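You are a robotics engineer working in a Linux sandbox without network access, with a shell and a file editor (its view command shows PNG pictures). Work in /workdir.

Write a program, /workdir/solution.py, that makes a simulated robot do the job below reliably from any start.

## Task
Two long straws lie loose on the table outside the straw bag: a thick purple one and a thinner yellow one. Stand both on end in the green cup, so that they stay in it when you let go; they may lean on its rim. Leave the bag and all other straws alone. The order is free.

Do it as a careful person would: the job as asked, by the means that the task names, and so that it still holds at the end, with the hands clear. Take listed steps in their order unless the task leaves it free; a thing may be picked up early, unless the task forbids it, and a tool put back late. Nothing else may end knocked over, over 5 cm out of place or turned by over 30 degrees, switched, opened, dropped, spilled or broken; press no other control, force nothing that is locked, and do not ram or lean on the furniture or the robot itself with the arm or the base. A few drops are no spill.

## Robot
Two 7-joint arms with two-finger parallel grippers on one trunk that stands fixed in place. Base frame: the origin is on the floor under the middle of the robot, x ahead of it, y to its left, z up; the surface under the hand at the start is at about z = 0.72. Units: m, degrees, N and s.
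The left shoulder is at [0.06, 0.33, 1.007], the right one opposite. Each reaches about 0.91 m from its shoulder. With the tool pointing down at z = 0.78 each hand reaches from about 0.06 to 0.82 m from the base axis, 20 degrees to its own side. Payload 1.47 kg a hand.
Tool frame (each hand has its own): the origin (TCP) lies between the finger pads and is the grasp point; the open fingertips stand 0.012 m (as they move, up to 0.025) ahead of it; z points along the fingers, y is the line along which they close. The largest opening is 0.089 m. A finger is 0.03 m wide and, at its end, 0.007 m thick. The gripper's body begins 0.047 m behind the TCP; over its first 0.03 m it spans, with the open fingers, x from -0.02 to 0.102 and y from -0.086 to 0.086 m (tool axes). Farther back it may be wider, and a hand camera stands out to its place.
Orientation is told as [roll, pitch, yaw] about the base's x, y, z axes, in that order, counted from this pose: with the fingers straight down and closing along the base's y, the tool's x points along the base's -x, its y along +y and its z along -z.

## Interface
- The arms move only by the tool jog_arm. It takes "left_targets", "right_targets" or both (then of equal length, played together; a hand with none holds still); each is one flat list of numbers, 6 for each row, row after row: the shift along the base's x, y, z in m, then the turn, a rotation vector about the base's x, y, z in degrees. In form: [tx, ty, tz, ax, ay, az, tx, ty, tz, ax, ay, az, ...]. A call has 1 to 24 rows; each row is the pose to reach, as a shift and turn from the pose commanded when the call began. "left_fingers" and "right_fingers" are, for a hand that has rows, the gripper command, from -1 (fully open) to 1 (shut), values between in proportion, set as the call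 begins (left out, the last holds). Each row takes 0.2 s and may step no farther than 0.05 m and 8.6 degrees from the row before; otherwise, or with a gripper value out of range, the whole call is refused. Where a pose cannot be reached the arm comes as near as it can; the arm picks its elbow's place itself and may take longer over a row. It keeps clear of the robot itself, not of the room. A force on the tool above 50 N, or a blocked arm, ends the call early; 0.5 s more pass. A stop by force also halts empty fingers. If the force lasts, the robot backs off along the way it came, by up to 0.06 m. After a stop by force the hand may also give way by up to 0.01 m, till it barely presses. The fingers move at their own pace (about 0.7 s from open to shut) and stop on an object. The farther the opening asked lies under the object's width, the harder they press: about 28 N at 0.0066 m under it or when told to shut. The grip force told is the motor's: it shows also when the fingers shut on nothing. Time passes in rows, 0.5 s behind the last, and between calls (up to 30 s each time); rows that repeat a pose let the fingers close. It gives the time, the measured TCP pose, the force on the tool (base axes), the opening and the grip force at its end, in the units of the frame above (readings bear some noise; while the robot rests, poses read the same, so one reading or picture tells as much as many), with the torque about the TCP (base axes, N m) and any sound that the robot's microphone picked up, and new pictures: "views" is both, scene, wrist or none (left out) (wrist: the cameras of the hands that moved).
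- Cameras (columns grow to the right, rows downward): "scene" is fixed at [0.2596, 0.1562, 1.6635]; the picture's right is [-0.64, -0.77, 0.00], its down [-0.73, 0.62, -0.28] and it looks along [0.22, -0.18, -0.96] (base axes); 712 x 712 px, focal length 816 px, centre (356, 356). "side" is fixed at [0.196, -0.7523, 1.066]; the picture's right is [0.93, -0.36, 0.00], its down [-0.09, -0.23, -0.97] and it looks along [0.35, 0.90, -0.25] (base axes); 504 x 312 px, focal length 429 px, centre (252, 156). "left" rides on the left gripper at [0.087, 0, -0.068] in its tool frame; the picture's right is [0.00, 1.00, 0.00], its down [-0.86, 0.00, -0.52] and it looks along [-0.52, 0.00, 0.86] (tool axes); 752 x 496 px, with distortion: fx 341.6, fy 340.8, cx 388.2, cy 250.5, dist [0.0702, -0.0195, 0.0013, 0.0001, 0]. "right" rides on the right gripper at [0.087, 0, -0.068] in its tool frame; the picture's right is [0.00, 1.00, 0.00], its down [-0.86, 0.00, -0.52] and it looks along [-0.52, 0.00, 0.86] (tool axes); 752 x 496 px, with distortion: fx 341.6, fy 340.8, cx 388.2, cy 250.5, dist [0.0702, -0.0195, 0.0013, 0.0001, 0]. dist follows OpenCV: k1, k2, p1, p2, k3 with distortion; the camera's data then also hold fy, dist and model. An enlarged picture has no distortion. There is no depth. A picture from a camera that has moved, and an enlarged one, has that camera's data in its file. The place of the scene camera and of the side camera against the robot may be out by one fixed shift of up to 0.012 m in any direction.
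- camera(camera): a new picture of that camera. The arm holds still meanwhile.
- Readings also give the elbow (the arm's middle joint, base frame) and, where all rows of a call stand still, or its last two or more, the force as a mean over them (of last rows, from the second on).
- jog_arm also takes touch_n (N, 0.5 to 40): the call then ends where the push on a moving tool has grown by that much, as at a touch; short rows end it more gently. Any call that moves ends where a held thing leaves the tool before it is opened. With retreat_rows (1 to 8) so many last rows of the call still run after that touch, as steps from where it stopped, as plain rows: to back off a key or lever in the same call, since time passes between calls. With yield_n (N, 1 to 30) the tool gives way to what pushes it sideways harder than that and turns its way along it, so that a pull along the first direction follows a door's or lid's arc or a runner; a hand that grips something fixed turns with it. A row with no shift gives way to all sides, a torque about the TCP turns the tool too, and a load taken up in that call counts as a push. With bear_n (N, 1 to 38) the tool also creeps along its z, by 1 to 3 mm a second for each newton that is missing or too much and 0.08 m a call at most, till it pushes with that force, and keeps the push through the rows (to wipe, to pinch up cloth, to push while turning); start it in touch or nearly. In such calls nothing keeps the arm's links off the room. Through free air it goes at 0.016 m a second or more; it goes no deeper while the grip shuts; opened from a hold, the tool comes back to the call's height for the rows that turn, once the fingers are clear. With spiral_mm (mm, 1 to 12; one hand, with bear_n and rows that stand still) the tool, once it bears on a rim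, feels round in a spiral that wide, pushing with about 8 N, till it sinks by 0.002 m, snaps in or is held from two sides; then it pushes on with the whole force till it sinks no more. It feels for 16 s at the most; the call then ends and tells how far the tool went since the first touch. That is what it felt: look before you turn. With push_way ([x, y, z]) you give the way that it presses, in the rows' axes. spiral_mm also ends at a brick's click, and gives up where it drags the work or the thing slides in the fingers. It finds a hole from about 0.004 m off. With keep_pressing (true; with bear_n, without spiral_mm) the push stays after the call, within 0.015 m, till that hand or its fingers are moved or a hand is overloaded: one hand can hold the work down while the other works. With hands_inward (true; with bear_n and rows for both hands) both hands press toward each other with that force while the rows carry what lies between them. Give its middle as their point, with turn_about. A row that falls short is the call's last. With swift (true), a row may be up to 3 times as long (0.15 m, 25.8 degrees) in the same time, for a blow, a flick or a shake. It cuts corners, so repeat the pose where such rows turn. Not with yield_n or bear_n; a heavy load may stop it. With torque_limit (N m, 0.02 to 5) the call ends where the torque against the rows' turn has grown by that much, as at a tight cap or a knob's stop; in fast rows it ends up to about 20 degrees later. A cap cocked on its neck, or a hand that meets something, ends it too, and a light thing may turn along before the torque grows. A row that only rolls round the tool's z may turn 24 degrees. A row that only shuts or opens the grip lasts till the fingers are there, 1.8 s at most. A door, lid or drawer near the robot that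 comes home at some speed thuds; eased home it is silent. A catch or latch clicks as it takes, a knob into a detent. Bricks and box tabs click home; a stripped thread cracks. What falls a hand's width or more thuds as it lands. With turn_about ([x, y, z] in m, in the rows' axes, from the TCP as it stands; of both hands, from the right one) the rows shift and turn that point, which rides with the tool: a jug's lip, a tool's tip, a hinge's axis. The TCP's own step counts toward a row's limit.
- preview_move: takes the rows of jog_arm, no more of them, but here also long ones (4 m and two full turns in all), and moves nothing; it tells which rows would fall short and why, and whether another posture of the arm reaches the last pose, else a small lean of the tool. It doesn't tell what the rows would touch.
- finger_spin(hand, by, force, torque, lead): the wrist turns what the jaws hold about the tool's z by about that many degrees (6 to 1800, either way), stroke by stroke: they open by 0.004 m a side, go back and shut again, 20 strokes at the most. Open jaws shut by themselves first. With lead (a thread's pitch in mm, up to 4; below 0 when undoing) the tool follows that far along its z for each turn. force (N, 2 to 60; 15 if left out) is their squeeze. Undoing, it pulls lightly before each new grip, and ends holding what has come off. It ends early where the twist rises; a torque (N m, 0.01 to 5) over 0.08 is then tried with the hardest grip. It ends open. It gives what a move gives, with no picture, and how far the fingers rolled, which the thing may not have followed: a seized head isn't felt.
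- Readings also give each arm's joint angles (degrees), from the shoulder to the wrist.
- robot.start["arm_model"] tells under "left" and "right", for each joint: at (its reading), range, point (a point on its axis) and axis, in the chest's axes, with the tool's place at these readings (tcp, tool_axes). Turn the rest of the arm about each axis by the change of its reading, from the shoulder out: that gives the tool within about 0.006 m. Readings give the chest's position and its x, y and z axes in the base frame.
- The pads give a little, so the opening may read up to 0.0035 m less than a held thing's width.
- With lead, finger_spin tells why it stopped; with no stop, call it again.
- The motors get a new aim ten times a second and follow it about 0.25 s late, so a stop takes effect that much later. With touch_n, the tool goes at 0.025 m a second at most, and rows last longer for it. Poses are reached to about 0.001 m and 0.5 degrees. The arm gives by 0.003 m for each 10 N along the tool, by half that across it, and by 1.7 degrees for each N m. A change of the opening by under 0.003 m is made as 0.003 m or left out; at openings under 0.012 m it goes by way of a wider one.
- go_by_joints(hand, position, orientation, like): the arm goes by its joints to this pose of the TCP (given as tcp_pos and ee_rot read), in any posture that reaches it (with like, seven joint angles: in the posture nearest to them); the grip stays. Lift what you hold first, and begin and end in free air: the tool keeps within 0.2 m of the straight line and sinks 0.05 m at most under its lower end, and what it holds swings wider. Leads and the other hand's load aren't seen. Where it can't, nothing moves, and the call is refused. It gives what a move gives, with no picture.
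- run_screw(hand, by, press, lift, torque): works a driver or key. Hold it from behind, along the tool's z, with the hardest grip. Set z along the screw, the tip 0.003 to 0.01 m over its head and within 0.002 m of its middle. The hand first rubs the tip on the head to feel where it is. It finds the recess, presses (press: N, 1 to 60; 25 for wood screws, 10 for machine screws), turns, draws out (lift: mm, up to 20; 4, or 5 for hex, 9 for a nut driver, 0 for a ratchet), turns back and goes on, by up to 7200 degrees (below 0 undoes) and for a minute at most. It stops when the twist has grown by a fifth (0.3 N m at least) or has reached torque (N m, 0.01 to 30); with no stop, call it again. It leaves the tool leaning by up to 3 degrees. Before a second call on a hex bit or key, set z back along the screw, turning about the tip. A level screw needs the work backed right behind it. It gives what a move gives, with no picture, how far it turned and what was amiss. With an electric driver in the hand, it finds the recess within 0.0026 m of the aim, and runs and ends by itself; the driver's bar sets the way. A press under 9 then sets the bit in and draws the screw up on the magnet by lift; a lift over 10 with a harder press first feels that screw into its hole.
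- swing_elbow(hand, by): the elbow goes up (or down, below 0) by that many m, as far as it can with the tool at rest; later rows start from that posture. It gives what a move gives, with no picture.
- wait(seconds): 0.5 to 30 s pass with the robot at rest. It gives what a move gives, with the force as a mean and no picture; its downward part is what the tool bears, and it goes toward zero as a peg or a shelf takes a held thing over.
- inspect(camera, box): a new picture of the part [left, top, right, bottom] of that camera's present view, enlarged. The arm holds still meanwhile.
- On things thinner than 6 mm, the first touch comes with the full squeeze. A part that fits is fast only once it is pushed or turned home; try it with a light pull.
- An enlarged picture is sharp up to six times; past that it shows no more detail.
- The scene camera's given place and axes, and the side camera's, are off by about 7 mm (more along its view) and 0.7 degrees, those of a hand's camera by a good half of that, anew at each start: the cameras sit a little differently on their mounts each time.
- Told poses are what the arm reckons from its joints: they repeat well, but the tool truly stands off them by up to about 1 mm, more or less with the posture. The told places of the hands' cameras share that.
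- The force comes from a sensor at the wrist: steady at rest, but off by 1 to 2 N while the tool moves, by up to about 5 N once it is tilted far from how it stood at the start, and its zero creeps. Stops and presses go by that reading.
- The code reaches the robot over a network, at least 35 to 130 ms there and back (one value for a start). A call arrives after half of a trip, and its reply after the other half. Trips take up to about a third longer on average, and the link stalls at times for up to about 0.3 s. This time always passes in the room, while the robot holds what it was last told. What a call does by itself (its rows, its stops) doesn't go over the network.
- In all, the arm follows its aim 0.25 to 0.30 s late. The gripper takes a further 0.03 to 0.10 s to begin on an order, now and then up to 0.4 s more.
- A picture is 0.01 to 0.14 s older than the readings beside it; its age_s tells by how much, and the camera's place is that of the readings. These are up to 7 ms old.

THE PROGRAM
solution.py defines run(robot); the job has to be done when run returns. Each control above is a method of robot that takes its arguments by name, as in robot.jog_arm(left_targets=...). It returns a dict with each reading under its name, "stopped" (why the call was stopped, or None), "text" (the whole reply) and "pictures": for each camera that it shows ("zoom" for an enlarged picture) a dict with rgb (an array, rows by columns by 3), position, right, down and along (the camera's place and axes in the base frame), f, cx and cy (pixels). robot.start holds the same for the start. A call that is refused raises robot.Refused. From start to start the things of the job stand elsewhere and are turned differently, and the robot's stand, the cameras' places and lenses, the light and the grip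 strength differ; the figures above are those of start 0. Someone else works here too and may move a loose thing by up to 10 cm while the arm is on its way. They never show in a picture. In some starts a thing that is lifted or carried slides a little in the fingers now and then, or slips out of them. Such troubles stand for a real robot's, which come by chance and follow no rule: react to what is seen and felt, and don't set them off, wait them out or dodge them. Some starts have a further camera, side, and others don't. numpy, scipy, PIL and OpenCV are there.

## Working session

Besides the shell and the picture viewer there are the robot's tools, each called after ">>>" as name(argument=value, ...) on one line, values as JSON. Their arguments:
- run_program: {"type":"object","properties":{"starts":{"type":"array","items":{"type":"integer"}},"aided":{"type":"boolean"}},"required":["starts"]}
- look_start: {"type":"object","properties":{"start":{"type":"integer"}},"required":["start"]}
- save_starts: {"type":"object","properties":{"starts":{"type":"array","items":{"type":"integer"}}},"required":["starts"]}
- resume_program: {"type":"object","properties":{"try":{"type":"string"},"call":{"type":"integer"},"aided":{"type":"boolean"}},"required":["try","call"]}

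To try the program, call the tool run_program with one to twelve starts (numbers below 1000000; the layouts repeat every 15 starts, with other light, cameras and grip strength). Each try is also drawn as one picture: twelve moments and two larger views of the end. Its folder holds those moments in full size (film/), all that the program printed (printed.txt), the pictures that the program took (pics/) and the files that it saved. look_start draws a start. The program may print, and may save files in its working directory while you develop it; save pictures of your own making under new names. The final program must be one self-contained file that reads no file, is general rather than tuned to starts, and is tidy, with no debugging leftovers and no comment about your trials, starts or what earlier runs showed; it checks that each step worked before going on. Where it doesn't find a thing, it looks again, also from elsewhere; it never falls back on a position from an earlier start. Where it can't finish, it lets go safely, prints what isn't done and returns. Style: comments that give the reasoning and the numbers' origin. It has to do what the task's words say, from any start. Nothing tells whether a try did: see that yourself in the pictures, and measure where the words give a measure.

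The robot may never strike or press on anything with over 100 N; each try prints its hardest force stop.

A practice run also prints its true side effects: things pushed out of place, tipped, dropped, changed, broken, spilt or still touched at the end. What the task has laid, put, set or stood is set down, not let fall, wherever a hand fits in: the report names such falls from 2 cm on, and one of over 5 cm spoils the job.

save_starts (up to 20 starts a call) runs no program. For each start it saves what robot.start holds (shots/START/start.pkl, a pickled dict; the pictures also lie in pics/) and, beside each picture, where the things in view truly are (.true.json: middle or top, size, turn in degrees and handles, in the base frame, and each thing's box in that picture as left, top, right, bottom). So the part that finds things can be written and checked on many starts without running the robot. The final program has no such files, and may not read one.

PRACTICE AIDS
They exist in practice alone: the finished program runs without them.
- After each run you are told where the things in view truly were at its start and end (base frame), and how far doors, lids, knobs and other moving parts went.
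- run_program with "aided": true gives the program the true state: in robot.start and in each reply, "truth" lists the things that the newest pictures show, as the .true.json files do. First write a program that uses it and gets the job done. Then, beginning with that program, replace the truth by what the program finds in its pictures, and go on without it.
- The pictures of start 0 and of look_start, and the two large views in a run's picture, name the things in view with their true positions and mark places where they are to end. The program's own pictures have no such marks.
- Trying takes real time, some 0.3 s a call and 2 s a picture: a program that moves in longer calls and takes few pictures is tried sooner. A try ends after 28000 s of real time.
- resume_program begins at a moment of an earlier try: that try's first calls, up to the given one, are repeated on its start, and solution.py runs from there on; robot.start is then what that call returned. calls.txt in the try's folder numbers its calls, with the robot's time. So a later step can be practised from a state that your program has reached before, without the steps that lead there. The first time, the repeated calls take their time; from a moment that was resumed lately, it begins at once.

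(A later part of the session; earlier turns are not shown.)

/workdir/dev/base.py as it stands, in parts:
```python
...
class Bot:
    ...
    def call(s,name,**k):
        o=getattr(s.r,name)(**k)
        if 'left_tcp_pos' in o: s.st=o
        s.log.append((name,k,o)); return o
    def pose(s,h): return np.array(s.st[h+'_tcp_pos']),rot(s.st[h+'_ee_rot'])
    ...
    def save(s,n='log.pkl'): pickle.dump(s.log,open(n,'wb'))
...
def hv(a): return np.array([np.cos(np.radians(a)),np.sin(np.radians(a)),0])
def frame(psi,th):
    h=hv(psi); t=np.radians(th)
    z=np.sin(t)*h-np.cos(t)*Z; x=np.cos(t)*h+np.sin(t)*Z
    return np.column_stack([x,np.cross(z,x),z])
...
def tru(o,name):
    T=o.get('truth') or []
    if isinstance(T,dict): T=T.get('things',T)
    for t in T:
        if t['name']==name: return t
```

>>> run_program(starts=[0,1,2], aided=true)

```text
start 0: the program ran to its end; ended at 213 s after 167 calls; force stops 0; side effects: straw broken; picture: runs/006_start0/film.png
truly, at the start (base frame, m): smoothie straw middle [0.446, 0.154, 0.724], turned -140.0 degrees; green cup top [0.618, 0.101, 0.724], turned -89.0 degrees; wide straw middle [0.594, -0.171, 0.726], turned 34.0 degrees; near loop of the green cup middle [0.583, 0.133, 0.793], turned to 0.0 degrees (shut 0.0, open 160.0); short bendy straw middle [0.508, -0.34, 0.723], turned 0.0 degrees; short bendy straw middle [0.508, -0.362, 0.723], turned 3.0 degrees; green straw cup middle [0.626, 0.102, 0.772], turned -89.0 degrees; far loop of the green cup middle [0.653, 0.069, 0.793], turned to 0.0 degrees (shut 0.0, open 160.0); short bendy straw middle [0.508, -0.384, 0.723], turned 6.0 degrees; tumbler middle [0.658, -0.4, 0.766], turned -90.0 degrees; straw bag middle [0.754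, 0.232, 0.731]; tumbler middle [0.768, -0.39, 0.766], turned -90.0 degrees; teaspoon middle [0.638, -0.52, 0.727], turned -10.0 degrees; tumbler middle [0.773, -0.49, 0.766], turned -90.0 degrees
truly, at the end (base frame, m): smoothie straw middle [0.446, 0.154, 0.723], turned -140.0 degrees; green cup top [0.618, 0.101, 0.724], turned -89.0 degrees; wide straw middle [0.594, -0.171, 0.725], turned 34.0 degrees; short bendy straw middle [0.508, -0.384, 0.723], turned 6.0 degrees; short bendy straw middle [0.508, -0.362, 0.723], turned 3.0 degrees; short bendy straw middle [0.508, -0.34, 0.723], turned 0.0 degrees; tumbler middle [0.658, -0.4, 0.766], turned -90.0 degrees; near loop of the green cup middle [0.583, 0.133, 0.793], turned to 0.0 degrees (shut 0.0, open 160.0); teaspoon middle [0.638, -0.52, 0.727], turned -10.0 degrees; tumbler middle [0.768, -0.39, 0.766], turned -90.0 degrees
truly, parts that move: near loop of the green cup turns from 0 (shut) to 160 (open) degrees: 0 at the start, 0 to 0 on the way, 0 at the end; far loop of the green cup turns from 0 (shut) to 160 (open) degrees: 0 at the start, 0 to 0 on the way, 0 at the end
wide straw 0 12.6:12.8/0.1>12.8/0.1 12.5:12.8/0.2>12.8/0.0 12.4:12.0/0.5>12.0/0.8 12.3:12.4/0.4>12.4/0.5 12.2:12.4/0.4>12.4/0.5 12.1:12.4/0.1>12.4/0.1 12.0:12.0/0.9>12.0/0.6 11.9:12.0/0.2>12.0/0.6 11.8:12.4/0.6>12.4/1.1 11.7:11.5/1.1>11.5/0.8 11.6:12.0/0.6>12.0/1.1 11.5:11.5/1.5>11.5/1.3 11.4:10.1/4.2>10.1/3.3 11.3:11.5/1.2>11.5/1.6 11.2:11.1/0.0>11.1/0.0! 11.1:11.1/0.0>11.1/0.0 11.0:11.1/0.0>11.1/0.1 10.9:10.5/0.6>10.5/0.2 10.8:10.5/0.3>10.5/0.1 10.7:10.5/0.0>10.5/0.0 10.6:10.5/0.1>10.5/0.1 10.5:10.5/0.1>10.5/0.1 10.4:10.5/0.0>10.5/0.1 10.3:10.5/0.1>10.5/0.1 10.2:10.5/0.1>10.5/0.2 10.1:10.5/0.1>10.5/0.1 10.0:9.7/1.3>9.7/1.4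 9.9:9.7/1.0>9.7/1.3 9.8:9.7/1.6>9.7/1.2 9.7:9.7/1.0>9.7/1.7 9.6:9.7/1.0>9.7/1.0 9.5:9.7/1.7>9.7/0.4 9.4:9.7/1.3>9.7/1.2 9.3:7.1/8.5>7.1/7.3 9.2:9.2/1.7>9.2/1.3 9.1:9.2/1.9>9.2/1.9
smoothie straw 0 8.6:8.0/1.0>8.0/0.3 8.5:8.4/0.8>8.4/0.3 8.4:9.2/0.0>9.2/0.1 8.3:8.4/0.9>8.4/0.3 8.2:7.6/1.8>7.6/1.1 8.1:8.0/1.1>8.0/0.8 8.0:8.4/0.4>8.4/0.3 7.9:8.8/0.4>8.8/0.5 7.8:7.6/1.4>7.6/1.8 7.7:8.0/0.7>8.0/0.7 7.6:8.4/0.6>8.4/0.9 7.5:7.6/1.6>7.6/2.1 7.4:7.6/1.7>7.6/1.8 7.3:4.8/14.2>4.0/13.3

start 1: the program ran to its end; ended at 217 s after 164 calls; force stops 0; side effects: straw broken; straw broken; picture: runs/006_start1/film.png
truly, at the start (base frame, m): smoothie straw middle [0.319, 0.071, 0.724], turned 49.0 degrees; green cup top [0.726, -0.038, 0.724], turned 173.0 degrees; wide straw middle [0.569, -0.01, 0.726], turned 63.0 degrees; far loop of the green cup middle [0.689, -0.068, 0.793], turned to 0.0 degrees (shut 0.0, open 160.0); short bendy straw middle [0.571, -0.29, 0.723], turned 0.0 degrees; short bendy straw middle [0.571, -0.312, 0.723], turned 3.0 degrees; short bendy straw middle [0.571, -0.334, 0.723], turned 6.0 degrees; green straw cup middle [0.726, -0.046, 0.772], turned 173.0 degrees; near loop of the green cup middle [0.763, -0.008, 0.793], turned to 0.0 degrees (shut 0.0, open 160.0); tumbler middle [0.721, -0.35, 0.766], turned -90.0 degrees
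truly, at the end (base frame, m): smoothie straw middle [0.319, 0.071, 0.723], turned 49.0 degrees; green cup top [0.726, -0.038, 0.724], turned 173.0 degrees; wide straw middle [0.569, -0.01, 0.725], turned 63.0 degrees; short bendy straw middle [0.571, -0.334, 0.723], turned 6.0 degrees; short bendy straw middle [0.571, -0.312, 0.723], turned 3.0 degrees; short bendy straw middle [0.571, -0.29, 0.723], turned 0.0 degrees; tumbler middle [0.721, -0.35, 0.766], turned -90.0 degrees; teaspoon middle [0.701, -0.47, 0.727], turned -10.0 degrees
truly, parts that move: far loop of the green cup turns from 0 (shut) to 160 (open) degrees: 0 at the start, 0 to 0 on the way, 0 at the end; near loop of the green cup turns from 0 (shut) to 160 (open) degrees: 0 at the start, 0 to 0 on the way, 0 at the end
wide straw 10 12.6:12.8/0.0>12.8/0.0 12.5:11.9/1.3>11.9/0.3 12.4:12.5/0.9>12.5/0.4 12.3:12.5/0.7>12.5/0.4 12.2:12.8/1.0>12.8/0.6 12.1:11.9/0.5>11.9/0.9 12.0:11.9/0.8>11.9/0.3 11.9:12.5/0.7>12.5/0.4 11.8:11.6/1.1>11.6/0.9 11.7:11.9/0.9>11.9/1.1 11.6:10.4/3.4>10.4/3.0 11.5:11.6/1.0>11.6/1.2 11.4:9.9/3.1>9.9/3.9 11.3:11.6/1.3>11.6/0.9 11.2:11.6/0.1>11.6/0.0! 11.1:11.6/0.0>11.6/0.1 11.0:10.4/0.1>10.4/0.2 10.9:10.4/0.1>10.4/0.0 10.8:10.4/0.1>10.4/0.2 10.7:10.4/0.1>10.4/0.1 10.6:10.4/0.0>10.4/0.1 10.5:10.4/0.1>10.4/0.0 10.4:10.4/0.1>10.4/0.1 10.3:10.4/0.1>10.4/0.0 10.2:10.4/0.0>10.4/0.0 10.1:9.3/0.5>9.3/0.4 10.0:10.4/0.0>10.4/0.0 9.9:10.4/0.3>10.4/0.0 9.8:10.4/0.0>10.4/0.0 9.7:8.7/0.7>8.7/0.2 9.6:9.9/0.0>9.9/0.1 9.5:9.6/0.0>9.6/0.1 9.4:9.6/0.0>9.6/0.0 9.3:9.3/0.1>9.3/0.1 9.2:8.7/0.4>8.7/0.7 9.1:8.4/1.3>8.4/1.5
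smoothie straw 10 8.6:9.3/0.1>9.3/0.1 8.5:8.4/0.8>8.4/0.2 8.4:8.7/0.1>8.7/0.1 8.3:8.1/1.3>8.1/0.8 8.2:8.4/0.7>8.4/0.8 8.1:8.7/0.3>8.7/0.4 8.0:8.1/1.2>8.1/1.4 7.9:8.1/0.9>8.1/1.4 7.8:8.4/0.5>8.4/0.6 7.7:7.5/1.7>7.5/2.0 7.6:7.5/0.9>7.5/1.7 7.5:8.1/1.1>8.1/1.0 7.4:3.5/12.2>3.2/11.5

start 2: the program ran to its end; ended at 240 s after 176 calls; force stops 0; side effects: straw broken; picture: runs/006_start2/film.png
truly, at the start (base frame, m): smoothie straw middle [0.35, 0.093, 0.724], turned -165.0 degrees; green cup top [0.8, -0.084, 0.724], turned -132.0 degrees; wide straw middle [0.6, -0.103, 0.726], turned 52.0 degrees; short bendy straw middle [0.571, -0.29, 0.723], turned 0.0 degrees; short bendy straw middle [0.571, -0.312, 0.723], turned 3.0 degrees; short bendy straw middle [0.571, -0.334, 0.723], turned 6.0 degrees; tumbler middle [0.721, -0.35, 0.766], turned -90.0 degrees; straw bag middle [0.754, 0.282, 0.731]
truly, at the end (base frame, m): smoothie straw middle [0.35, 0.093, 0.723], turned -165.0 degrees; green cup top [0.8, -0.084, 0.724], turned -132.0 degrees; wide straw middle [0.6, -0.103, 0.726], turned 52.0 degrees; short bendy straw middle [0.571, -0.334, 0.723], turned 6.0 degrees; short bendy straw middle [0.571, -0.312, 0.723], turned 3.0 degrees; short bendy straw middle [0.571, -0.29, 0.723], turned 0.0 degrees; tumbler middle [0.721, -0.35, 0.766], turned -90.0 degrees; teaspoon middle [0.701, -0.47, 0.727], turned -10.0 degrees
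truly, parts that move: near loop of the green cup turns from 0 (shut) to 160 (open) degrees: 0 at the start, 0 to 0 on the way, 0 at the end; far loop of the green cup turns from 0 (shut) to 160 (open) degrees: 0 at the start, 0 to 0 on the way, 0 at the end
wide straw 20 12.6:12.7/0.1>12.7/0.1 12.5:12.0/0.0>12.0/0.1 12.4:12.0/0.0>12.0/0.1 12.3:12.0/0.1>12.0/0.1 12.2:12.0/0.1>12.0/0.0 12.1:12.0/0.0>12.0/0.0 12.0:12.0/0.0>12.0/0.0 11.9:12.0/0.0>12.0/0.0 11.8:12.0/0.2>12.0/0.0 11.7:12.0/0.0>12.0/0.0 11.6:12.0/0.1>12.0/0.0 11.5:12.0/0.1>12.0/0.0 11.4:10.7/0.1>10.7/0.1 11.3:10.7/0.1>10.7/0.1 11.2:10.7/0.0>10.7/0.1 11.1:10.7/0.0>10.7/0.0 11.0:10.7/0.1>10.7/0.0 10.9:10.7/0.0>10.7/0.0 10.8:10.7/0.1>10.7/0.1 10.7:10.7/0.1>10.7/0.1 10.6:10.7/0.1>10.7/0.1 10.5:10.7/0.0>10.7/0.1 10.4:10.0/0.1>10.0/0.1 10.3:9.5/0.1>9.5/0.0 10.2:9.5/0.0>9.5/0.0 10.1:9.2/0.1>9.2/0.1 10.0:10.5/0.0>10.5/0.1 9.9:10.5/0.1>10.5/0.1 9.8:10.5/0.2>10.5/0.0 9.7:8.8/0.2>8.8/0.0 9.6:9.5/0.0>9.5/0.1 9.5:8.8/0.0>8.8/0.0 9.4:10.0/0.0>10.0/0.1 9.3:9.5/0.2>9.5/0.1 9.2:9.5/0.0>9.5/0.0 9.1:9.2/0.0>9.2/0.1
smoothie straw 20 8.6:8.0/0.5>8.0/0.5 8.5:8.5/0.3>8.5/0.7 8.4:9.2/0.1>9.2/0.0 8.3:8.5/0.7>8.5/0.8 8.2:9.2/0.0>9.2/0.0 8.1:8.5/0.5>8.5/0.3 8.0:8.8/0.0>8.8/0.0 7.9:8.0/0.9>8.0/0.8 7.8:8.0/1.1>8.0/0.5 7.7:8.5/0.4>8.5/1.1 7.6:7.5/1.6>7.5/1.3 7.5:3.5/14.9>3.2/14.7
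```

```bash
cd /workdir; cat > dev/probe6.py <<'E'
def lin(w): return 1-2*w/89.
def run(robot):
    log=[]
    def setw(w):
        o=robot.jog_arm(left_targets=[0]*6,right_targets=[0]*6,left_fingers=lin(w),right_fingers=lin(w))
        log.append((w,o['left_opening']*1e3,o['right_opening']*1e3,o['t'],o['left_finger_force'],o['right_finger_force']))
    setw(30)
    for pre,w in ((13.5,8.5),(11.7,8.5),(10.5,8.5),(17,12.3),(15.5,12.3),(14.1,12.3),(20,8.5),(30,12.3)):
        for i in range(25):
            setw(pre); setw(w)
    pickle.dump(log,open('grip.pkl','wb'))
E
cat dev/base.py dev/probe6.py > solution.py
```

```text
(no output)
```

>>> run_program(starts=[8,6])

```text
start 8: the program ran to its end; ended at 420 s after 401 calls; force stops 0; side effects: none; picture: runs/007_start8/film.png
truly, at the start (base frame, m): smoothie straw middle [0.389, 0.033, 0.724], turned -118.0 degrees; green cup top [0.84, -0.243, 0.724], turned 100.0 degrees; wide straw middle [0.652, -0.063, 0.726], turned -157.0 degrees; short bendy straw middle [0.67, -0.39, 0.723], turned 0.0 degrees
truly, at the end (base frame, m): smoothie straw middle [0.389, 0.033, 0.724], turned -118.0 degrees; green cup top [0.84, -0.243, 0.724], turned 100.0 degrees; wide straw middle [0.652, -0.063, 0.726], turned -157.0 degrees; short bendy straw middle [0.67, -0.39, 0.723], turned 0.0 degrees

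start 6: the program ran to its end; ended at 418 s after 401 calls; force stops 0; side effects: none; picture: runs/007_start6/film.png
truly, at the start (base frame, m): smoothie straw middle [0.488, 0.082, 0.724], turned 61.0 degrees; green cup top [0.783, -0.245, 0.724], turned -151.0 degrees; wide straw middle [0.547, -0.277, 0.726], turned 143.0 degrees; straw bag middle [0.754, 0.182, 0.731]; short bendy straw middle [0.62, -0.52, 0.723], turned 0.0 degrees; far loop of the green cup middle [0.771, -0.291, 0.793], turned to 0.0 degrees (shut 0.0, open 160.0); short bendy straw middle [0.62, -0.542, 0.723], turned 3.0 degrees; near loop of the green cup middle [0.795, -0.199, 0.793], turned to 0.0 degrees (shut 0.0, open 160.0)
truly, at the end (base frame, m): smoothie straw middle [0.488, 0.082, 0.724], turned 61.0 degrees; green cup top [0.783, -0.245, 0.724], turned -151.0 degrees; wide straw middle [0.547, -0.277, 0.726], turned 143.0 degrees; straw bag middle [0.754, 0.182, 0.731]; short bendy straw middle [0.62, -0.52, 0.723], turned 0.0 degrees; far loop of the green cup middle [0.771, -0.291, 0.793], turned to 0.0 degrees (shut 0.0, open 160.0); short bendy straw middle [0.62, -0.542, 0.723], turned 3.0 degrees; near loop of the green cup middle [0.795, -0.199, 0.793], turned to 0.0 degrees (shut 0.0, open 160.0)
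truly, parts that move: far loop of the green cup turns from 0 (shut) to 160 (open) degrees: 0 at the start, 0 to 0 on the way, 0 at the end; near loop of the green cup turns from 0 (shut) to 160 (open) degrees: 0 at the start, 0 to 0 on the way, 0 at the end
```

```bash
cd /workdir; python3 - <<'E'
import pickle,numpy as np
A=[np.array(pickle.load(open(f'runs/007_start{i}/grip.pkl','rb')))[1:].reshape(8,25,2,6) for i in (8,6)]
for k in range(8):
    w=A[0][k,0,:,0]
    e=np.concatenate([a[k,:,1,1:3].ravel() for a in A])-w[1]; e0=np.concatenate([a[k,:,0,1:3].ravel() for a in A])-w[0]
    print(w,'close err mean %.2f sd %.2f min %.1f max %.1f'%(e.mean(),e.std(),e.min(),e.max()),'| open err %.2f %.2f %.1f %.1f'%(e0.mean(),e0.std(),e0.min(),e0.max()),'dt',np.diff(A[0][k,:,:,3],axis=1).mean().round(2))
    for a in A[:2]:
        print('   ',' '.join(f'{x[0,1]:.1f}>{x[1,1]:.1f}' for x in a[k,:14]))
E
```

```text
[13.5  8.5] close err mean 0.08 sd 0.60 min -1.0 max 1.1 | open err 0.03 0.26 -0.6 0.6 dt 1.0
    13.9>7.5 13.6>7.5 13.6>9.2 13.3>8.8 13.6>9.5 13.6>9.2 13.3>8.2 13.3>8.5 13.3>8.5 13.6>9.2 13.3>8.5 13.6>9.2 13.3>8.2 13.3>8.5
    14.1>7.8 13.7>7.8 13.7>9.2 13.3>8.5 13.7>9.2 13.3>8.5 13.3>8.9 13.7>7.8 13.7>9.2 13.3>8.9 13.7>9.6 13.7>8.9 12.9>8.1 13.3>8.5
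[11.7  8.5] close err mean -0.06 sd 0.51 min -1.0 max 1.0 | open err -0.03 0.35 -0.6 0.9 dt 1.36
    11.6>7.5 11.6>8.5 11.2>8.5 11.6>9.2 12.2>8.8 11.6>7.5 11.6>8.8 11.6>7.5 11.6>7.5 11.6>9.5 12.2>8.8 11.9>8.2 11.9>8.2 11.9>8.2
    12.6>8.9 11.5>8.5 11.1>8.1 11.8>7.8 11.5>7.8 11.5>7.8 11.5>8.1 11.1>8.5 11.1>8.9 11.8>8.1 11.8>7.8 11.5>9.2 12.6>8.5 11.5>9.2
[10.5  8.5] close err mean 0.75 sd 0.55 min -1.0 max 1.5 | open err -0.87 0.64 -1.3 2.8 dt 1.04
    9.9>8.5 10.5>8.2 10.9>7.5 10.9>7.5 10.9>8.5 10.5>8.2 13.3>8.2 9.9>8.5 10.5>9.2 9.9>7.5 10.5>9.2 9.2>9.2 9.2>9.2 9.2>9.2
    10.0>8.5 10.4>9.2 10.0>10.0 10.0>10.0 10.0>10.0 10.0>10.0 10.0>10.0 10.0>10.0 10.0>10.0 10.0>10.0 10.0>10.0 10.0>10.0 10.0>10.0 10.0>10.0
[17.  12.3] close err mean -0.10 sd 0.28 min -0.5 max 0.3 | open err 0.15 0.15 0.0 0.3 dt 1.04
    17.3>12.2 17.3>12.2 17.3>12.2 17.3>12.2 17.3>12.2 17.3>12.2 17.3>12.2 17.3>12.2 17.3>12.2 17.3>12.2 17.3>12.2 17.3>12.2 17.3>12.2 17.3>12.2
    17.0>11.8 17.0>11.8 17.0>11.8 17.0>11.8 17.0>11.8 17.0>11.8 17.0>11.8 17.0>11.8 17.0>11.8 17.0>11.8 17.0>11.8 17.0>11.8 17.0>11.8 17.0>11.8
[15.5 12.3] close err mean -0.10 sd 0.28 min -0.5 max 0.3 | open err -0.25 0.05 -0.3 -0.2 dt 1.19
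    15.3>12.2 15.3>12.2 15.3>12.2 15.3>12.2 15.3>12.2 15.3>12.2 15.3>12.2 15.3>12.2 15.3>12.2 15.3>12.2 15.3>12.2 15.3>12.2 15.3>12.2 15.3>12.2
    15.2>11.8 15.2>11.8 15.2>11.8 15.2>11.8 15.2>11.8 15.2>11.8 15.2>11.8 15.2>11.8 15.2>11.8 15.2>11.8 15.2>11.8 15.2>11.8 15.2>11.8 15.2>11.8
[14.1 12.3] close err mean -0.10 sd 0.28 min -0.5 max 0.3 | open err -1.05 1.25 -1.9 1.1 dt 0.8
    12.2>12.2 12.2>12.2 12.2>12.2 12.2>12.2 12.2>12.2 12.2>12.2 12.2>12.2 12.2>12.2 12.2>12.2 12.2>12.2 12.2>12.2 12.2>12.2 12.2>12.2 12.2>12.2
    15.2>11.8 15.2>11.8 15.2>11.8 15.2>11.8 15.2>11.8 15.2>11.8 15.2>11.8 15.2>11.8 15.2>11.8 15.2>11.8 15.2>11.8 15.2>11.8 15.2>11.8 15.2>11.8
[20.   8.5] close err mean 0.11 sd 0.52 min -1.0 max 1.0 | open err 0.01 0.31 -0.4 0.4 dt 1.02
    20.4>8.8 19.7>9.2 20.4>8.8 19.7>7.5 19.7>9.5 20.4>8.8 20.1>8.2 20.1>8.2 20.1>7.5 19.7>9.5 19.7>8.8 20.1>8.2 20.1>8.2 20.1>8.5
    20.0>8.5 20.4>8.5 19.6>9.2 20.4>8.5 19.6>9.2 20.4>8.9 19.6>9.2 20.4>8.9 19.6>9.2 20.4>8.9 19.6>7.8 19.6>9.2 20.0>8.5 20.4>8.9
[30.  12.3] close err mean -0.18 sd 0.31 min -0.5 max 0.3 | open err 0.12 0.18 -0.1 0.3 dt 1.06
    30.3>12.2 30.3>12.2 30.3>12.2 30.3>12.2 30.3>12.2 30.3>12.2 30.3>12.2 30.3>12.2 30.3>12.2 30.3>12.2 30.3>12.2 30.3>12.2 30.3>12.2 30.3>12.2
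    30.0>11.8 30.0>11.8 30.0>11.8 30.0>11.8 30.0>11.8 30.0>11.8 30.0>11.8 30.0>11.8 30.0>11.8 30.0>11.8 30.0>11.8 30.0>11.8 30.0>11.8 30.0>11.8
```

```bash
cd /workdir; cat > dev/probe7.py <<'E'
SH={'left':np.array([0.06,0.33,1.007]),'right':np.array([0.06,-0.33,1.007])}
SG={'left':1,'right':-1}
def az(v): return np.degrees(np.arctan2(v[1],v[0]))
def margin(h,p,R):
    v=SH[h]-(p-0.247*R[:,2]); a=v@R[:,2]
    return 0.649-np.hypot(a,np.linalg.norm(v-a*R[:,2])-0.076)
def split(h,p,R):
    z=R[:,2]; ax=np.cross(-Z,z); n=np.linalg.norm(ax)
    sw=ax/n*np.arctan2(n,-z[2]) if n>1e-9 else np.zeros(3)
    psi=az(Rot.from_rotvec(-sw).apply(R[:,0])); a=az(p-SH[h])
    psi=a-SG[h]*((-SG[h]*(psi-a)+150)%360-150)
    return np.r_[p,psi,np.degrees(Rot.from_euler('z',-psi,degrees=True).apply(sw))]
def join(x):
    return x[:3],Rot.from_euler('z',x[3],degrees=True).as_matrix()@Rot.from_rotvec(x[4:],degrees=True).as_matrix()@frame(0,0)
def path(b,h,p,R,step=0.04,tag='',**k):
    a=split(h,*b.pose(h)); c=split(h,np.array(p,float),R)
    n=int(max(1,np.ceil(np.linalg.norm((c-a)[:3])/step),np.ceil(np.linalg.norm((c-a)[3:])/6.5)))
    P=[join(a+(c-a)*(i+1)/n) for i in range(n)]
    while P:
        p0,Ra=b.pose(h)
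        rows=np.concatenate([np.r_[q-p0,Rot.from_matrix(Q@Ra.T).as_rotvec(degrees=True)] for q,Q in P[:24]]); P=P[24:]
        try: o=b.call('jog_arm',**{h+'_targets':rows.tolist()},**k)
        except b.r.Refused as e: LOG.append(f'REFUSED {e}'); return
    q,Q=b.pose(h)
    e=np.linalg.norm(q-p); ea=Rot.from_matrix(R@Q.T).magnitude()*57.3
    LOG.append(f"{tag} {h} t{o['t']} m{margin(h,np.array(p),R):.3f} e{e*1e3:.0f}/{ea:.0f} o{o[h+'_opening']*1e3:.1f}/{o[h+'_finger_force']} q{np.round(o[h+'_joint angles']).astype(int).tolist()} {(o['stopped'] or '')[:70]}")
    return o
LOG=[]
def lin(w): return 1-2*w/89.
def run(robot):
    b=Bot(robot)
    try: main(b)
    finally:
        open('log.txt','w').write('\n'.join(LOG)+'\n')
        for n,k,o in b.log: o.pop('pictures',None)
        b.save()
def main(b):
    robot=b.r
    def park(h): path(b,h,[0.42,0.36*SG[h],1.05],frame(-SG[h]*90,0),tag='park')
    def seen(name,*cams):
        for c in cams:
            t=tru(b.call('camera',camera=c),name)
            if t: return t
    for h in SH: park(h)
    al=12; g=0.165
    for k,(name,L,D) in enumerate((('wide straw',0.24,12),('smoothie straw',0.26,8))):
      for attempt in range(2):
        o=b.call('camera',camera='scene'); cup=np.array(tru(o,'green cup')['top'])
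        t=tru(o,name); c=np.array(t['centre'])
        best=None
        for h in SH:
            for psi in (t['yaw'],t['yaw']+180):
                R=frame(psi,-al); p=c+hv(psi)*(g-L/2)-0.021*R[:,2]; p[2]=0.72+0.025*np.cos(np.radians(al))+0.015*np.sin(np.radians(al))
                Rp=frame(az(cup-SH[h]),90-al-10)
                m=min(margin(h,p+[0,0,0.1],R),margin(h,cup+[0,0,0.17]-0.01*Rp[:,2],Rp))
                cost=-min(m,0.05)*2000+abs(split(h,p,R)[3]-az(p-SH[h]))*0.3
                if best is None or cost<best[0]: best=(cost,h,psi,p,R)
        _,h,psi,p,R=best
        def setw(w): return b.call('jog_arm',**{h+'_targets':[0]*6,h+'_fingers':lin(w)})
        setw(32)
        path(b,h,p+[0,0,0.13],R,tag='hover')
        t2=seen(name,h)
        if not t2 or np.linalg.norm(np.array(t2['centre'])-c)>0.004: LOG.append(f'MOVED {t2}'); park(h); continue
        path(b,h,p+[0,0,0.008],R,tag='low')
        path(b,h,p+[0,0,-0.004],R,step=0.002,touch_n=2,tag='touch')
        q,_=b.pose(h); path(b,h,q+[0,0,0.001],R,tag='off')
        out=[]
        for i in range(25):
            w=D+max(0.1,0.6-0.1*i)
            o=setw(w); f=np.mean([o[h+'_finger_force']]+[b.call('wait',seconds=0.5)[h+'_finger_force'] for _ in range(2)])
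            out.append(f"{w:.1f}:{o[h+'_opening']*1e3:.1f}/{f:.1f}")
            if f>=0.8: break
            setw(D+4+(i*2.3)%7)
        LOG.append('GRIP '+' '.join(out))
        def inhand(tag):
            t=seen(name,h,'scene')
            if not t: LOG.append('IN '+tag+' unseen'); return
            q,Q=b.pose(h); tl=np.radians(t['tilt']); best=None
            for s1 in (1,-1):
                for s2 in (1,-1):
                    u=Q.T@(s1*np.cos(tl)*hv(t['yaw'])+s2*np.sin(tl)*Z)
                    if best is None or u@[0.97,0,-0.2]>best@[0.97,0,-0.2]: best=u
            cc=Q.T@(np.array(t['centre'])-q); s=-cc[0]/best[0]; gp=cc+s*best
            LOG.append(f"IN {tag} alpha {np.degrees(np.arctan2(-best[2],best[0])):.0f} yaw {np.degrees(best[1]):.0f} g {(L/2+s)*1e3:.0f} y {gp[1]*1e3:.0f} z {gp[2]*1e3:.0f}")
            return cc-best*L/2,best
        q,_=b.pose(h)
        path(b,h,q+[0,0,0.10],R,step=0.025,tag='lift'); inhand('lift')
        hd=az(cup-SH[h]); Rp=frame(hd,90-al-10)
        mid=SH[h]+0.55*hv(hd); mid[2]=1.05
        path(b,h,mid,frame(hd,20),tag='mid'); inhand('mid')
        pre=cup+[0,0,0.165+0.135]-0.10*hv(hd)
        path(b,h,pre,Rp,tag='pre'); r=inhand('pre')
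        if r is None or np.linalg.norm(r[0]+r[1]*g)>0.06: LOG.append('LOST'); park(h); continue
        foot,u=r
        t3=seen('green cup',h,'scene'); 
        if t3:
            if np.linalg.norm(np.array(t3['top'])-cup)>0.004: LOG.append(f'CUP MOVED {t3}')
            cup=np.array(t3['top'])
        a_=np.degrees(np.arctan2(-u[2],u[0])); Rp=frame(hd,90-a_-10); up=Rp@u
        side=hv(hd+90*(1 if k==0 else -1))
        M=cup+[0,0,0.05]+(0.012*side if k else 0)
        path(b,h,M+up*0.08-Rp@foot,Rp,tag='above'); inhand('above')
        path(b,h,M-up*0.046-Rp@foot,Rp,step=0.02,tag='in')
        lean=26 if k==0 else 18
        v=np.cos(np.radians(lean))*Z+np.sin(np.radians(lean))*hv(hd+70*(1 if k==0 else -1))
        Rl=Rot.align_vectors([v],[up])[0].as_matrix()@Rp
        path(b,h,M-v*0.046/v[2]-Rl@foot,Rl,step=0.015,tag='lean'); inhand('lean')
        setw(30); q,Q=b.pose(h)
        path(b,h,q-0.1*Q[:,2],Q,tag='back')
        park(h)
        LOG.append(f"END {seen(name,'scene')}")
        break
E
cat dev/base.py dev/probe7.py > solution.py
```

```text
(no output)
```

>>> run_program(starts=[3,4,5,6,7,8,9,11], aided=true)

```text
start 3: the program ran to its end; ended at 116 s after 87 calls; force stops 0; side effects: none; picture: runs/008_start3/film.png
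truly, at the start (base frame, m): smoothie straw middle [0.421, 0.115, 0.724], turned 45.0 degrees; green cup top [0.897, 0.072, 0.724], turned -6.0 degrees; wide straw middle [0.67, -0.001, 0.726], turned -24.0 degrees; short bendy straw middle [0.62, -0.259, 0.723], turned 0.0 degrees; short bendy straw middle [0.62, -0.281, 0.723], turned 3.0 degrees; short bendy straw middle [0.62, -0.303, 0.723], turned 6.0 degrees; tumbler middle [0.77, -0.319, 0.766], turned -90.0 degrees
truly, at the end (base frame, m): smoothie straw middle [0.9, 0.031, 0.831], turned -91.0 degrees; green cup top [0.897, 0.072, 0.724], turned -6.0 degrees; wide straw middle [0.917, 0.1, 0.825], turned -138.0 degrees; short bendy straw middle [0.62, -0.303, 0.723], turned 6.0 degrees; short bendy straw middle [0.62, -0.281, 0.723], turned 3.0 degrees; short bendy straw middle [0.62, -0.259, 0.723], turned 0.0 degrees
truly, parts that move: near loop of the green cup turns from 0 (shut) to 160 (open) degrees: 0 at the start, 0 to 0 on the way, 0 at the end; far loop of the green cup turns from 0 (shut) to 160 (open) degrees: 0 at the start, 0 to 0 on the way, 0 at the end

start 4: the program ran to its end; ended at 146 s after 126 calls; force stops 0; side effects: none; picture: runs/008_start4/film.png
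truly, at the start (base frame, m): smoothie straw middle [0.382, 0.026, 0.724], turned 67.0 degrees; green cup top [0.741, -0.114, 0.724], turned -177.0 degrees; wide straw middle [0.628, 0.006, 0.726], turned -175.0 degrees; straw bag middle [0.704, 0.232, 0.731]; short bendy straw middle [0.527, -0.34, 0.723], turned 0.0 degrees; short bendy straw middle [0.527, -0.362, 0.723], turned 3.0 degrees; short bendy straw middle [0.527, -0.384, 0.723], turned 6.0 degrees; tumbler middle [0.677, -0.4, 0.766], turned -90.0 degrees; far loop of the green cup middle [0.71, -0.15, 0.793], turned to 0.0 degrees (shut 0.0, open 160.0); near loop of the green cup middle [0.772, -0.078, 0.793], turned to 0.0 degrees (shut 0.0, open 160.0); tumbler middle [0.787, -0.39, 0.766], turned -90.0 degrees; green straw cup middle [0.742, -0.122, 0.772], turned -177.0 degrees; teaspoon middle [0.657, -0.52, 0.727], turned -10.0 degrees; tumbler middle [0.792, -0.49, 0.766], turned -90.0 degrees; coaster middle [0.637, -0.63, 0.723], turned -90.0 degrees
truly, at the end (base frame, m): smoothie straw middle [0.768, -0.146, 0.831], turned -62.0 degrees; green cup top [0.741, -0.114, 0.724], turned -177.0 degrees; wide straw middle [0.765, -0.09, 0.824], turned 34.0 degrees; short bendy straw middle [0.527, -0.362, 0.723], turned 3.0 degrees; short bendy straw middle [0.527, -0.34, 0.723], turned 0.0 degrees; short bendy straw middle [0.527, -0.384, 0.723], turned 6.0 degrees; tumbler middle [0.677, -0.4, 0.766], turned -90.0 degrees; far loop of the green cup middle [0.71, -0.15, 0.793], turned to 0.0 degrees (shut 0.0, open 160.0); straw bag middle [0.704, 0.232, 0.731]; teaspoon middle [0.657, -0.52, 0.727], turned -10.0 degrees
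truly, parts that move: far loop of the green cup turns from 0 (shut) to 160 (open) degrees: 0 at the start, 0 to 0 on the way, 0 at the end; near loop of the green cup turns from 0 (shut) to 160 (open) degrees: 0 at the start, 0 to 0 on the way, 0 at the end

start 5: the program ran to its end; ended at 169 s after 147 calls; force stops 0; side effects: none; picture: runs/008_start5/film.png
truly, at the start (base frame, m): smoothie straw middle [0.346, 0.065, 0.724], turned -124.0 degrees; green cup top [0.837, 0.067, 0.724], turned 86.0 degrees; wide straw middle [0.609, -0.087, 0.726], turned 70.0 degrees; short bendy straw middle [0.492, -0.29, 0.723], turned 0.0 degrees; short bendy straw middle [0.492, -0.312, 0.723], turned 3.0 degrees; short bendy straw middle [0.492, -0.334, 0.723], turned 6.0 degrees; tumbler middle [0.642, -0.35, 0.766], turned -90.0 degrees; far loop of the green cup middle [0.805, 0.102, 0.793], turned to 0.0 degrees (shut 0.0, open 160.0)
truly, at the end (base frame, m): smoothie straw middle [0.833, 0.026, 0.831], turned -101.0 degrees; green cup top [0.837, 0.067, 0.724], turned 86.0 degrees; wide straw middle [0.861, 0.092, 0.825], turned 34.0 degrees; short bendy straw middle [0.492, -0.334, 0.723], turned 6.0 degrees; short bendy straw middle [0.492, -0.312, 0.723], turned 3.0 degrees; short bendy straw middle [0.492, -0.29, 0.723], turned 0.0 degrees; tumbler middle [0.642, -0.35, 0.766], turned -90.0 degrees; teaspoon middle [0.622, -0.47, 0.727], turned -10.0 degrees; coaster middle [0.602, -0.58, 0.723], turned -90.0 degrees; tumbler middle [0.752, -0.34, 0.766], turned -90.0 degrees
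truly, parts that move: far loop of the green cup turns from 0 (shut) to 160 (open) degrees: 0 at the start, 0 to 0 on the way, 0 at the end; near loop of the green cup turns from 0 (shut) to 160 (open) degrees: 0 at the start, 0 to 0 on the way, 0 at the end

start 6: the program ran to its end; ended at 299 s after 276 calls; force stops 0; side effects: none; picture: runs/008_start6/film.png
truly, at the start (base frame, m): smoothie straw middle [0.488, 0.082, 0.724], turned 61.0 degrees; green cup top [0.783, -0.245, 0.724], turned -151.0 degrees; wide straw middle [0.547, -0.277, 0.726], turned 143.0 degrees; straw bag middle [0.754, 0.182, 0.731]; short bendy straw middle [0.62, -0.52, 0.723], turned 0.0 degrees; far loop of the green cup middle [0.771, -0.291, 0.793], turned to 0.0 degrees (shut 0.0, open 160.0); short bendy straw middle [0.62, -0.542, 0.723], turned 3.0 degrees; near loop of the green cup middle [0.795, -0.199, 0.793], turned to 0.0 degrees (shut 0.0, open 160.0)
truly, at the end (base frame, m): smoothie straw middle [0.488, 0.082, 0.724], turned 61.0 degrees; green cup top [0.783, -0.245, 0.724], turned -151.0 degrees; wide straw middle [0.796, -0.213, 0.824], turned -107.0 degrees; short bendy straw middle [0.62, -0.52, 0.723], turned 0.0 degrees; short bendy straw middle [0.62, -0.542, 0.723], turned 3.0 degrees; short bendy straw middle [0.62, -0.564, 0.723], turned 6.0 degrees; far loop of the green cup middle [0.771, -0.291, 0.793], turned to 0.0 degrees (shut 0.0, open 160.0)
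truly, parts that move: far loop of the green cup turns from 0 (shut) to 160 (open) degrees: 0 at the start, 0 to 0 on the way, 0 at the end; near loop of the green cup turns from 0 (shut) to 160 (open) degrees: 0 at the start, 0 to 0 on the way, 0 at the end

start 7: the program ran to its end; ended at 98 s after 78 calls; force stops 0; side effects: none; picture: runs/008_start7/film.png
truly, at the start (base frame, m): smoothie straw middle [0.382, -0.083, 0.724], turned 117.0 degrees; green cup top [0.81, -0.089, 0.724], turned -171.0 degrees; wide straw middle [0.569, -0.162, 0.726], turned -150.0 degrees; short bendy straw middle [0.57, -0.412, 0.723], turned 0.0 degrees; short bendy straw middle [0.57, -0.434, 0.723], turned 3.0 degrees; short bendy straw middle [0.57, -0.456, 0.723], turned 6.0 degrees; tumbler middle [0.72, -0.472, 0.766], turned -90.0 degrees; straw bag middle [0.704, 0.282, 0.731]; far loop of the green cup middle [0.783, -0.128, 0.793], turned to 0.0 degrees (shut 0.0, open 160.0)
truly, at the end (base frame, m): smoothie straw middle [0.804, -0.13, 0.831], turned 87.0 degrees; green cup top [0.81, -0.089, 0.724], turned -171.0 degrees; wide straw middle [0.82, -0.056, 0.825], turned -96.0 degrees; short bendy straw middle [0.57, -0.412, 0.723], turned 0.0 degrees; short bendy straw middle [0.57, -0.434, 0.723], turned 3.0 degrees; short bendy straw middle [0.57, -0.456, 0.723], turned 6.0 degrees; straw bag middle [0.704, 0.282, 0.731]; tumbler middle [0.72, -0.472, 0.766], turned -90.0 degrees
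truly, parts that move: far loop of the green cup turns from 0 (shut) to 160 (open) degrees: 0 at the start, 0 to 0 on the way, 0 at the end; near loop of the green cup turns from 0 (shut) to 160 (open) degrees: 0 at the start, 0 to 0 on the way, 0 at the end

start 8: the program ran to its end; ended at 105 s after 83 calls; force stops 0; side effects: none; picture: runs/008_start8/film.png
truly, at the start (base frame, m): smoothie straw middle [0.389, 0.033, 0.724], turned -118.0 degrees; green cup top [0.84, -0.243, 0.724], turned 100.0 degrees; wide straw middle [0.652, -0.063, 0.726], turned -157.0 degrees; short bendy straw middle [0.67, -0.39, 0.723], turned 0.0 degrees
truly, at the end (base frame, m): smoothie straw middle [0.86, -0.28, 0.831], turned 113.0 degrees; green cup top [0.84, -0.243, 0.724], turned 100.0 degrees; wide straw middle [0.846, -0.209, 0.825], turned 66.0 degrees; short bendy straw middle [0.67, -0.39, 0.723], turned 0.0 degrees; short bendy straw middle [0.67, -0.412, 0.723], turned 3.0 degrees; short bendy straw middle [0.67, -0.434, 0.723], turned 6.0 degrees
truly, parts that move: far loop of the green cup turns from 0 (shut) to 160 (open) degrees: 0 at the start, 0 to 0 on the way, 0 at the end; near loop of the green cup turns from 0 (shut) to 160 (open) degrees: 0 at the start, 0 to 0 on the way, 0 at the end

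start 9: the program ran to its end; ended at 169 s after 138 calls; force stops 0; side effects: none; picture: runs/008_start9/film.png
truly, at the start (base frame, m): smoothie straw middle [0.427, -0.026, 0.724], turned -178.0 degrees; green cup top [0.868, -0.015, 0.724], turned -167.0 degrees; wide straw middle [0.55, -0.16, 0.726], turned -136.0 degrees; short bendy straw middle [0.492, -0.34, 0.723], turned 0.0 degrees; short bendy straw middle [0.492, -0.362, 0.723], turned 3.0 degrees; short bendy straw middle [0.492, -0.384, 0.723], turned 6.0 degrees; tumbler middle [0.642, -0.4, 0.766], turned -90.0 degrees; tumbler middle [0.752, -0.39, 0.766], turned -90.0 degrees; teaspoon middle [0.622, -0.52, 0.727], turned -10.0 degrees; tumbler middle [0.757, -0.49, 0.766], turned -90.0 degrees
truly, at the end (base frame, m): smoothie straw middle [0.898, -0.044, 0.831], turned 129.0 degrees; green cup top [0.868, -0.015, 0.724], turned -167.0 degrees; wide straw middle [0.866, 0.02, 0.825], turned -99.0 degrees; short bendy straw middle [0.492, -0.362, 0.723], turned 3.0 degrees; short bendy straw middle [0.492, -0.34, 0.723], turned 0.0 degrees; short bendy straw middle [0.492, -0.384, 0.723], turned 6.0 degrees; tumbler middle [0.642, -0.4, 0.766], turned -90.0 degrees; teaspoon middle [0.622, -0.52, 0.727], turned -10.0 degrees; tumbler middle [0.752, -0.39, 0.766], turned -90.0 degrees
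truly, parts that move: far loop of the green cup turns from 0 (shut) to 160 (open) degrees: 0 at the start, 0 to 0 on the way, 0 at the end; near loop of the green cup turns from 0 (shut) to 160 (open) degrees: 0 at the start, 0 to 0 on the way, 0 at the end

start 11: the program ran to its end; ended at 163 s after 132 calls; force stops 0; side effects: none; picture: runs/008_start11/film.png
truly, at the start (base frame, m): smoothie straw middle [0.287, 0.02, 0.724], turned -120.0 degrees; green cup top [0.864, 0.03, 0.724], turned -67.0 degrees; wide straw middle [0.689, -0.145, 0.726], turned 35.0 degrees; straw bag middle [0.704, 0.232, 0.731]; near loop of the green cup middle [0.82, 0.046, 0.793], turned to 0.0 degrees (shut 0.0, open 160.0); short bendy straw middle [0.524, -0.34, 0.723], turned 0.0 degrees; short bendy straw middle [0.524, -0.362, 0.723], turned 3.0 degrees; short bendy straw middle [0.524, -0.384, 0.723], turned 6.0 degrees; green straw cup middle [0.87, 0.034, 0.772], turned -67.0 degrees; tumbler middle [0.674, -0.4, 0.766], turned -90.0 degrees
truly, at the end (base frame, m): smoothie straw middle [0.862, -0.011, 0.831], turned -84.0 degrees; green cup top [0.864, 0.03, 0.724], turned -67.0 degrees; wide straw middle [0.868, 0.064, 0.824], turned -88.0 degrees; short bendy straw middle [0.524, -0.362, 0.723], turned 3.0 degrees; short bendy straw middle [0.524, -0.34, 0.723], turned 0.0 degrees; short bendy straw middle [0.524, -0.384, 0.723], turned 6.0 degrees; tumbler middle [0.674, -0.4, 0.766], turned -90.0 degrees; straw bag middle [0.704, 0.232, 0.731]; teaspoon middle [0.654, -0.52, 0.727], turned -10.0 degrees
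truly, parts that move: near loop of the green cup turns from 0 (shut) to 160 (open) degrees: 0 at the start, 0 to 0 on the way, 0 at the end; far loop of the green cup turns from 0 (shut) to 160 (open) degrees: 0 at the start, 0 to 0 on the way, 0 at the end
```

```bash
cd /workdir; for i in 3 4 5 6 7 8 9 11; do echo "== $i"; python3 - <<E
import re
L=open('runs/008_start$i/log.txt').read().split('\n')
o=[]
for l in L:
    if l.startswith('GRIP'):
        w=l.split()[1:]; print(' '.join(o)); o=[]; print('GRIP',len(w),*w[-5:])
    elif l.startswith('IN'):
        w=l.split(); o.append(f"{w[1]}:{w[3]}/{w[7]}/{w[11]}" if len(w)>5 else l)
    elif l.startswith(('MOVED','CUP','LOST','REF')): o.append(l[:80])
    elif l and not l.startswith('END'):
        m=re.search(r' e(\d+)/(\d+)',l)
        if (int(m[1])>3 or int(m[2])>1 or 'stopped' in l) and not l.startswith('touch'): o.append('\n   !'+l+'\n')
print(' '.join(o))
E
done | grep -v '^ *$'; echo; grep -hE '^(in) ' runs/008_*/log.txt | cut -d' ' -f2,4,7-
```

```text
== 3
GRIP 7 12.4:12.0/0.4 12.3:12.3/0.6 12.2:12.3/0.3 12.1:12.3/0.7 12.1:12.0/1.1
lift:11/165/23 mid:12/165/22 pre:12/164/22 above:12/164/22 lean:18/166/17
GRIP 3 8.6:9.2/0.1 8.5:8.8/0.4 8.4:8.1/0.9
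lift:11/163/26 mid:12/162/24 pre:12/163/25 above:12/163/26 lean:17/164/23
== 4
GRIP 17 12.1:12.2/0.7 12.1:12.2/0.2 12.1:12.5/0.5 12.1:12.8/0.3 12.1:12.2/1.1
lift:9/165/25 mid:12/165/22 pre:11/166/23 above:11/165/24 lean:17/168/18
GRIP 3 8.6:8.0/0.7 8.5:9.0/0.3 8.4:8.0/1.0
lift:12/165/25 mid:12/164/25 pre:12/164/24 above:12/165/24 lean:16/166/22
== 5
GRIP 22 12.1:12.0/0.5 12.1:12.0/0.6 12.1:12.3/0.4 12.1:12.7/0.2 12.1:12.0/1.0
lift:7/163/28 mid:12/164/23 pre:12/165/22 above:12/165/23 lean:19/169/16
GRIP 3 8.6:8.5/0.6 8.5:8.8/0.1 8.4:8.1/1.2
lift:11/164/26 mid:12/165/25 pre:12/164/25 above:12/166/25 lean:17/166/23
== 6
GRIP 5 12.6:12.9/0.2 12.5:12.9/0.5 12.4:12.9/0.0 12.3:12.9/0.0 12.2:11.8/0.8
lift:11/164/24 mid:12/164/22 pre:12/165/23 above:12/165/22 lean:18/167/18 
   !hover right t59.4 m0.029 e149/9 o32.9/0.1 q[46, 62, -33, 34, -156, -95, 138] 
   !low right t60.3 m0.042 e217/9 o32.9/0.1 q[45, 64, -34, 31, -156, -96, 139] 
 REFUSED row 1 steps farther than a row can; nothing moved 
   !off right t63.9 m0.123 e1/8 o32.9/0.0 q[43, 66, -23, 27, -164, -95, 145] 
GRIP 25 8.1:7.8/0.1 8.1:7.8/0.1 8.1:7.0/0.1 8.1:8.5/0.0 8.1:7.0/0.0
   !lift right t166.5 m0.086 e96/8 o18.1/0.2 q[44, 65, -24, 30, -164, -94, 145] 
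 lift:8/12/188 mid:-20/466/348 pre:-68/1653/798 LOST 
   !hover right t180.4 m0.029 e154/9 o31.8/0.1 q[49, 62, -42, 38, -150, -94, 134] 
   !low right t181.6 m0.042 e208/9 o31.8/0.0 q[42, 66, -20, 27, -166, -96, 144] 
 REFUSED row 1 steps farther than a row can; nothing moved 
   !off right t185.2 m0.124 e2/7 o31.8/0.1 q[43, 67, -21, 26, -166, -95, 147] 
GRIP 25 8.1:7.0/0.0 8.1:8.9/0.1 8.1:7.8/0.2 8.1:7.0/0.0 8.1:8.9/0.1
   !lift right t288.6 m0.088 e92/7 o18.1/0.0 q[44, 65, -22, 29, -166, -94, 147] 
 lift:9/14/186 mid:-20/457/346 pre:-68/1692/809 LOST
== 7
GRIP 7 12.4:11.9/0.4 12.3:12.4/0.5 12.2:12.4/0.3 12.1:12.7/0.4 12.1:11.9/0.9
lift:10/166/22 mid:12/166/22 pre:12/166/21 above:12/165/22 lean:18/168/17
GRIP 1 8.6:8.1/0.9
lift:12/164/23 mid:12/164/23 pre:12/165/24 above:12/164/25 lean:16/166/21
== 8
GRIP 5 12.6:12.2/0.6 12.5:12.9/0.2 12.4:12.9/0.3 12.3:12.9/0.0 12.2:11.9/0.8
lift:12/165/22 mid:12/165/22 pre:12/166/23 above:12/166/23 lean:18/169/17
GRIP 4 8.6:8.5/0.4 8.5:9.5/0.1 8.4:8.8/0.1 8.3:8.2/0.9
lift:11/164/25 mid:12/165/25 pre:12/166/25 above:12/165/25 lean:17/166/23
== 9
GRIP 20 12.1:11.9/0.7 12.1:12.4/0.6 12.1:12.4/0.4 12.1:12.7/0.3 12.1:11.9/0.8
lift:12/164/22 mid:12/165/22 pre:12/165/22 above:12/164/23 lean:19/166/17
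GRIP 3 8.6:8.4/0.7 8.5:8.9/0.1 8.4:8.1/1.0
lift:12/164/25 mid:12/165/25 pre:12/164/26 above:12/166/26 lean:17/165/23
== 11
GRIP 16 12.1:12.5/0.5 12.1:12.7/0.7 12.1:12.0/0.5 12.1:12.0/0.6 12.1:12.5/0.9
lift:6/165/26 mid:13/164/21 pre:12/163/22 above:12/164/22 lean:19/166/17
GRIP 5 8.6:8.0/0.8 8.5:8.5/0.4 8.4:9.2/0.1 8.3:8.8/0.7 8.2:8.0/1.2
lift:11/164/25 mid:12/164/25 pre:12/165/24 above:12/164/25 lean:16/165/22

right m0.020 q[21, 75, -5, 42, -48, -8, 50] 
left m0.044 q[-131, -76, 127, 52, 128, 13, -78] 
left m0.024 q[16, 71, 4, 54, 6, -13, -10] 
left m0.027 q[-145, -78, 145, 40, 105, 5, -70] 
left m0.087 q[55, 66, -48, 78, -29, -33, 65] 
right m0.186 q[-137, -48, 142, 110, -17, -44, 37] 
left m0.080 q[17, 57, 3, 80, 2, -25, -5] 
left m0.082 q[-1, 58, 28, 65, -146, 9, 123] 
right m0.171 q[10, 43, -4, 108, -1, -40, 4] 
right m0.111 q[-3, 59, 39, 88, 24, -35, -51] 
left m0.043 q[34, 65, -11, 64, -13, -17, 21] 
right m0.115 q[7, 51, 0, 92, 2, -32, -1] 
right m0.117 q[15, 52, -19, 92, -15, -33, 25] 
right m0.033 q[20, 69, 13, 55, 33, -15, -42] 
right m0.036 q[-139, -74, 142, 46, 118, 8, -82] 
```

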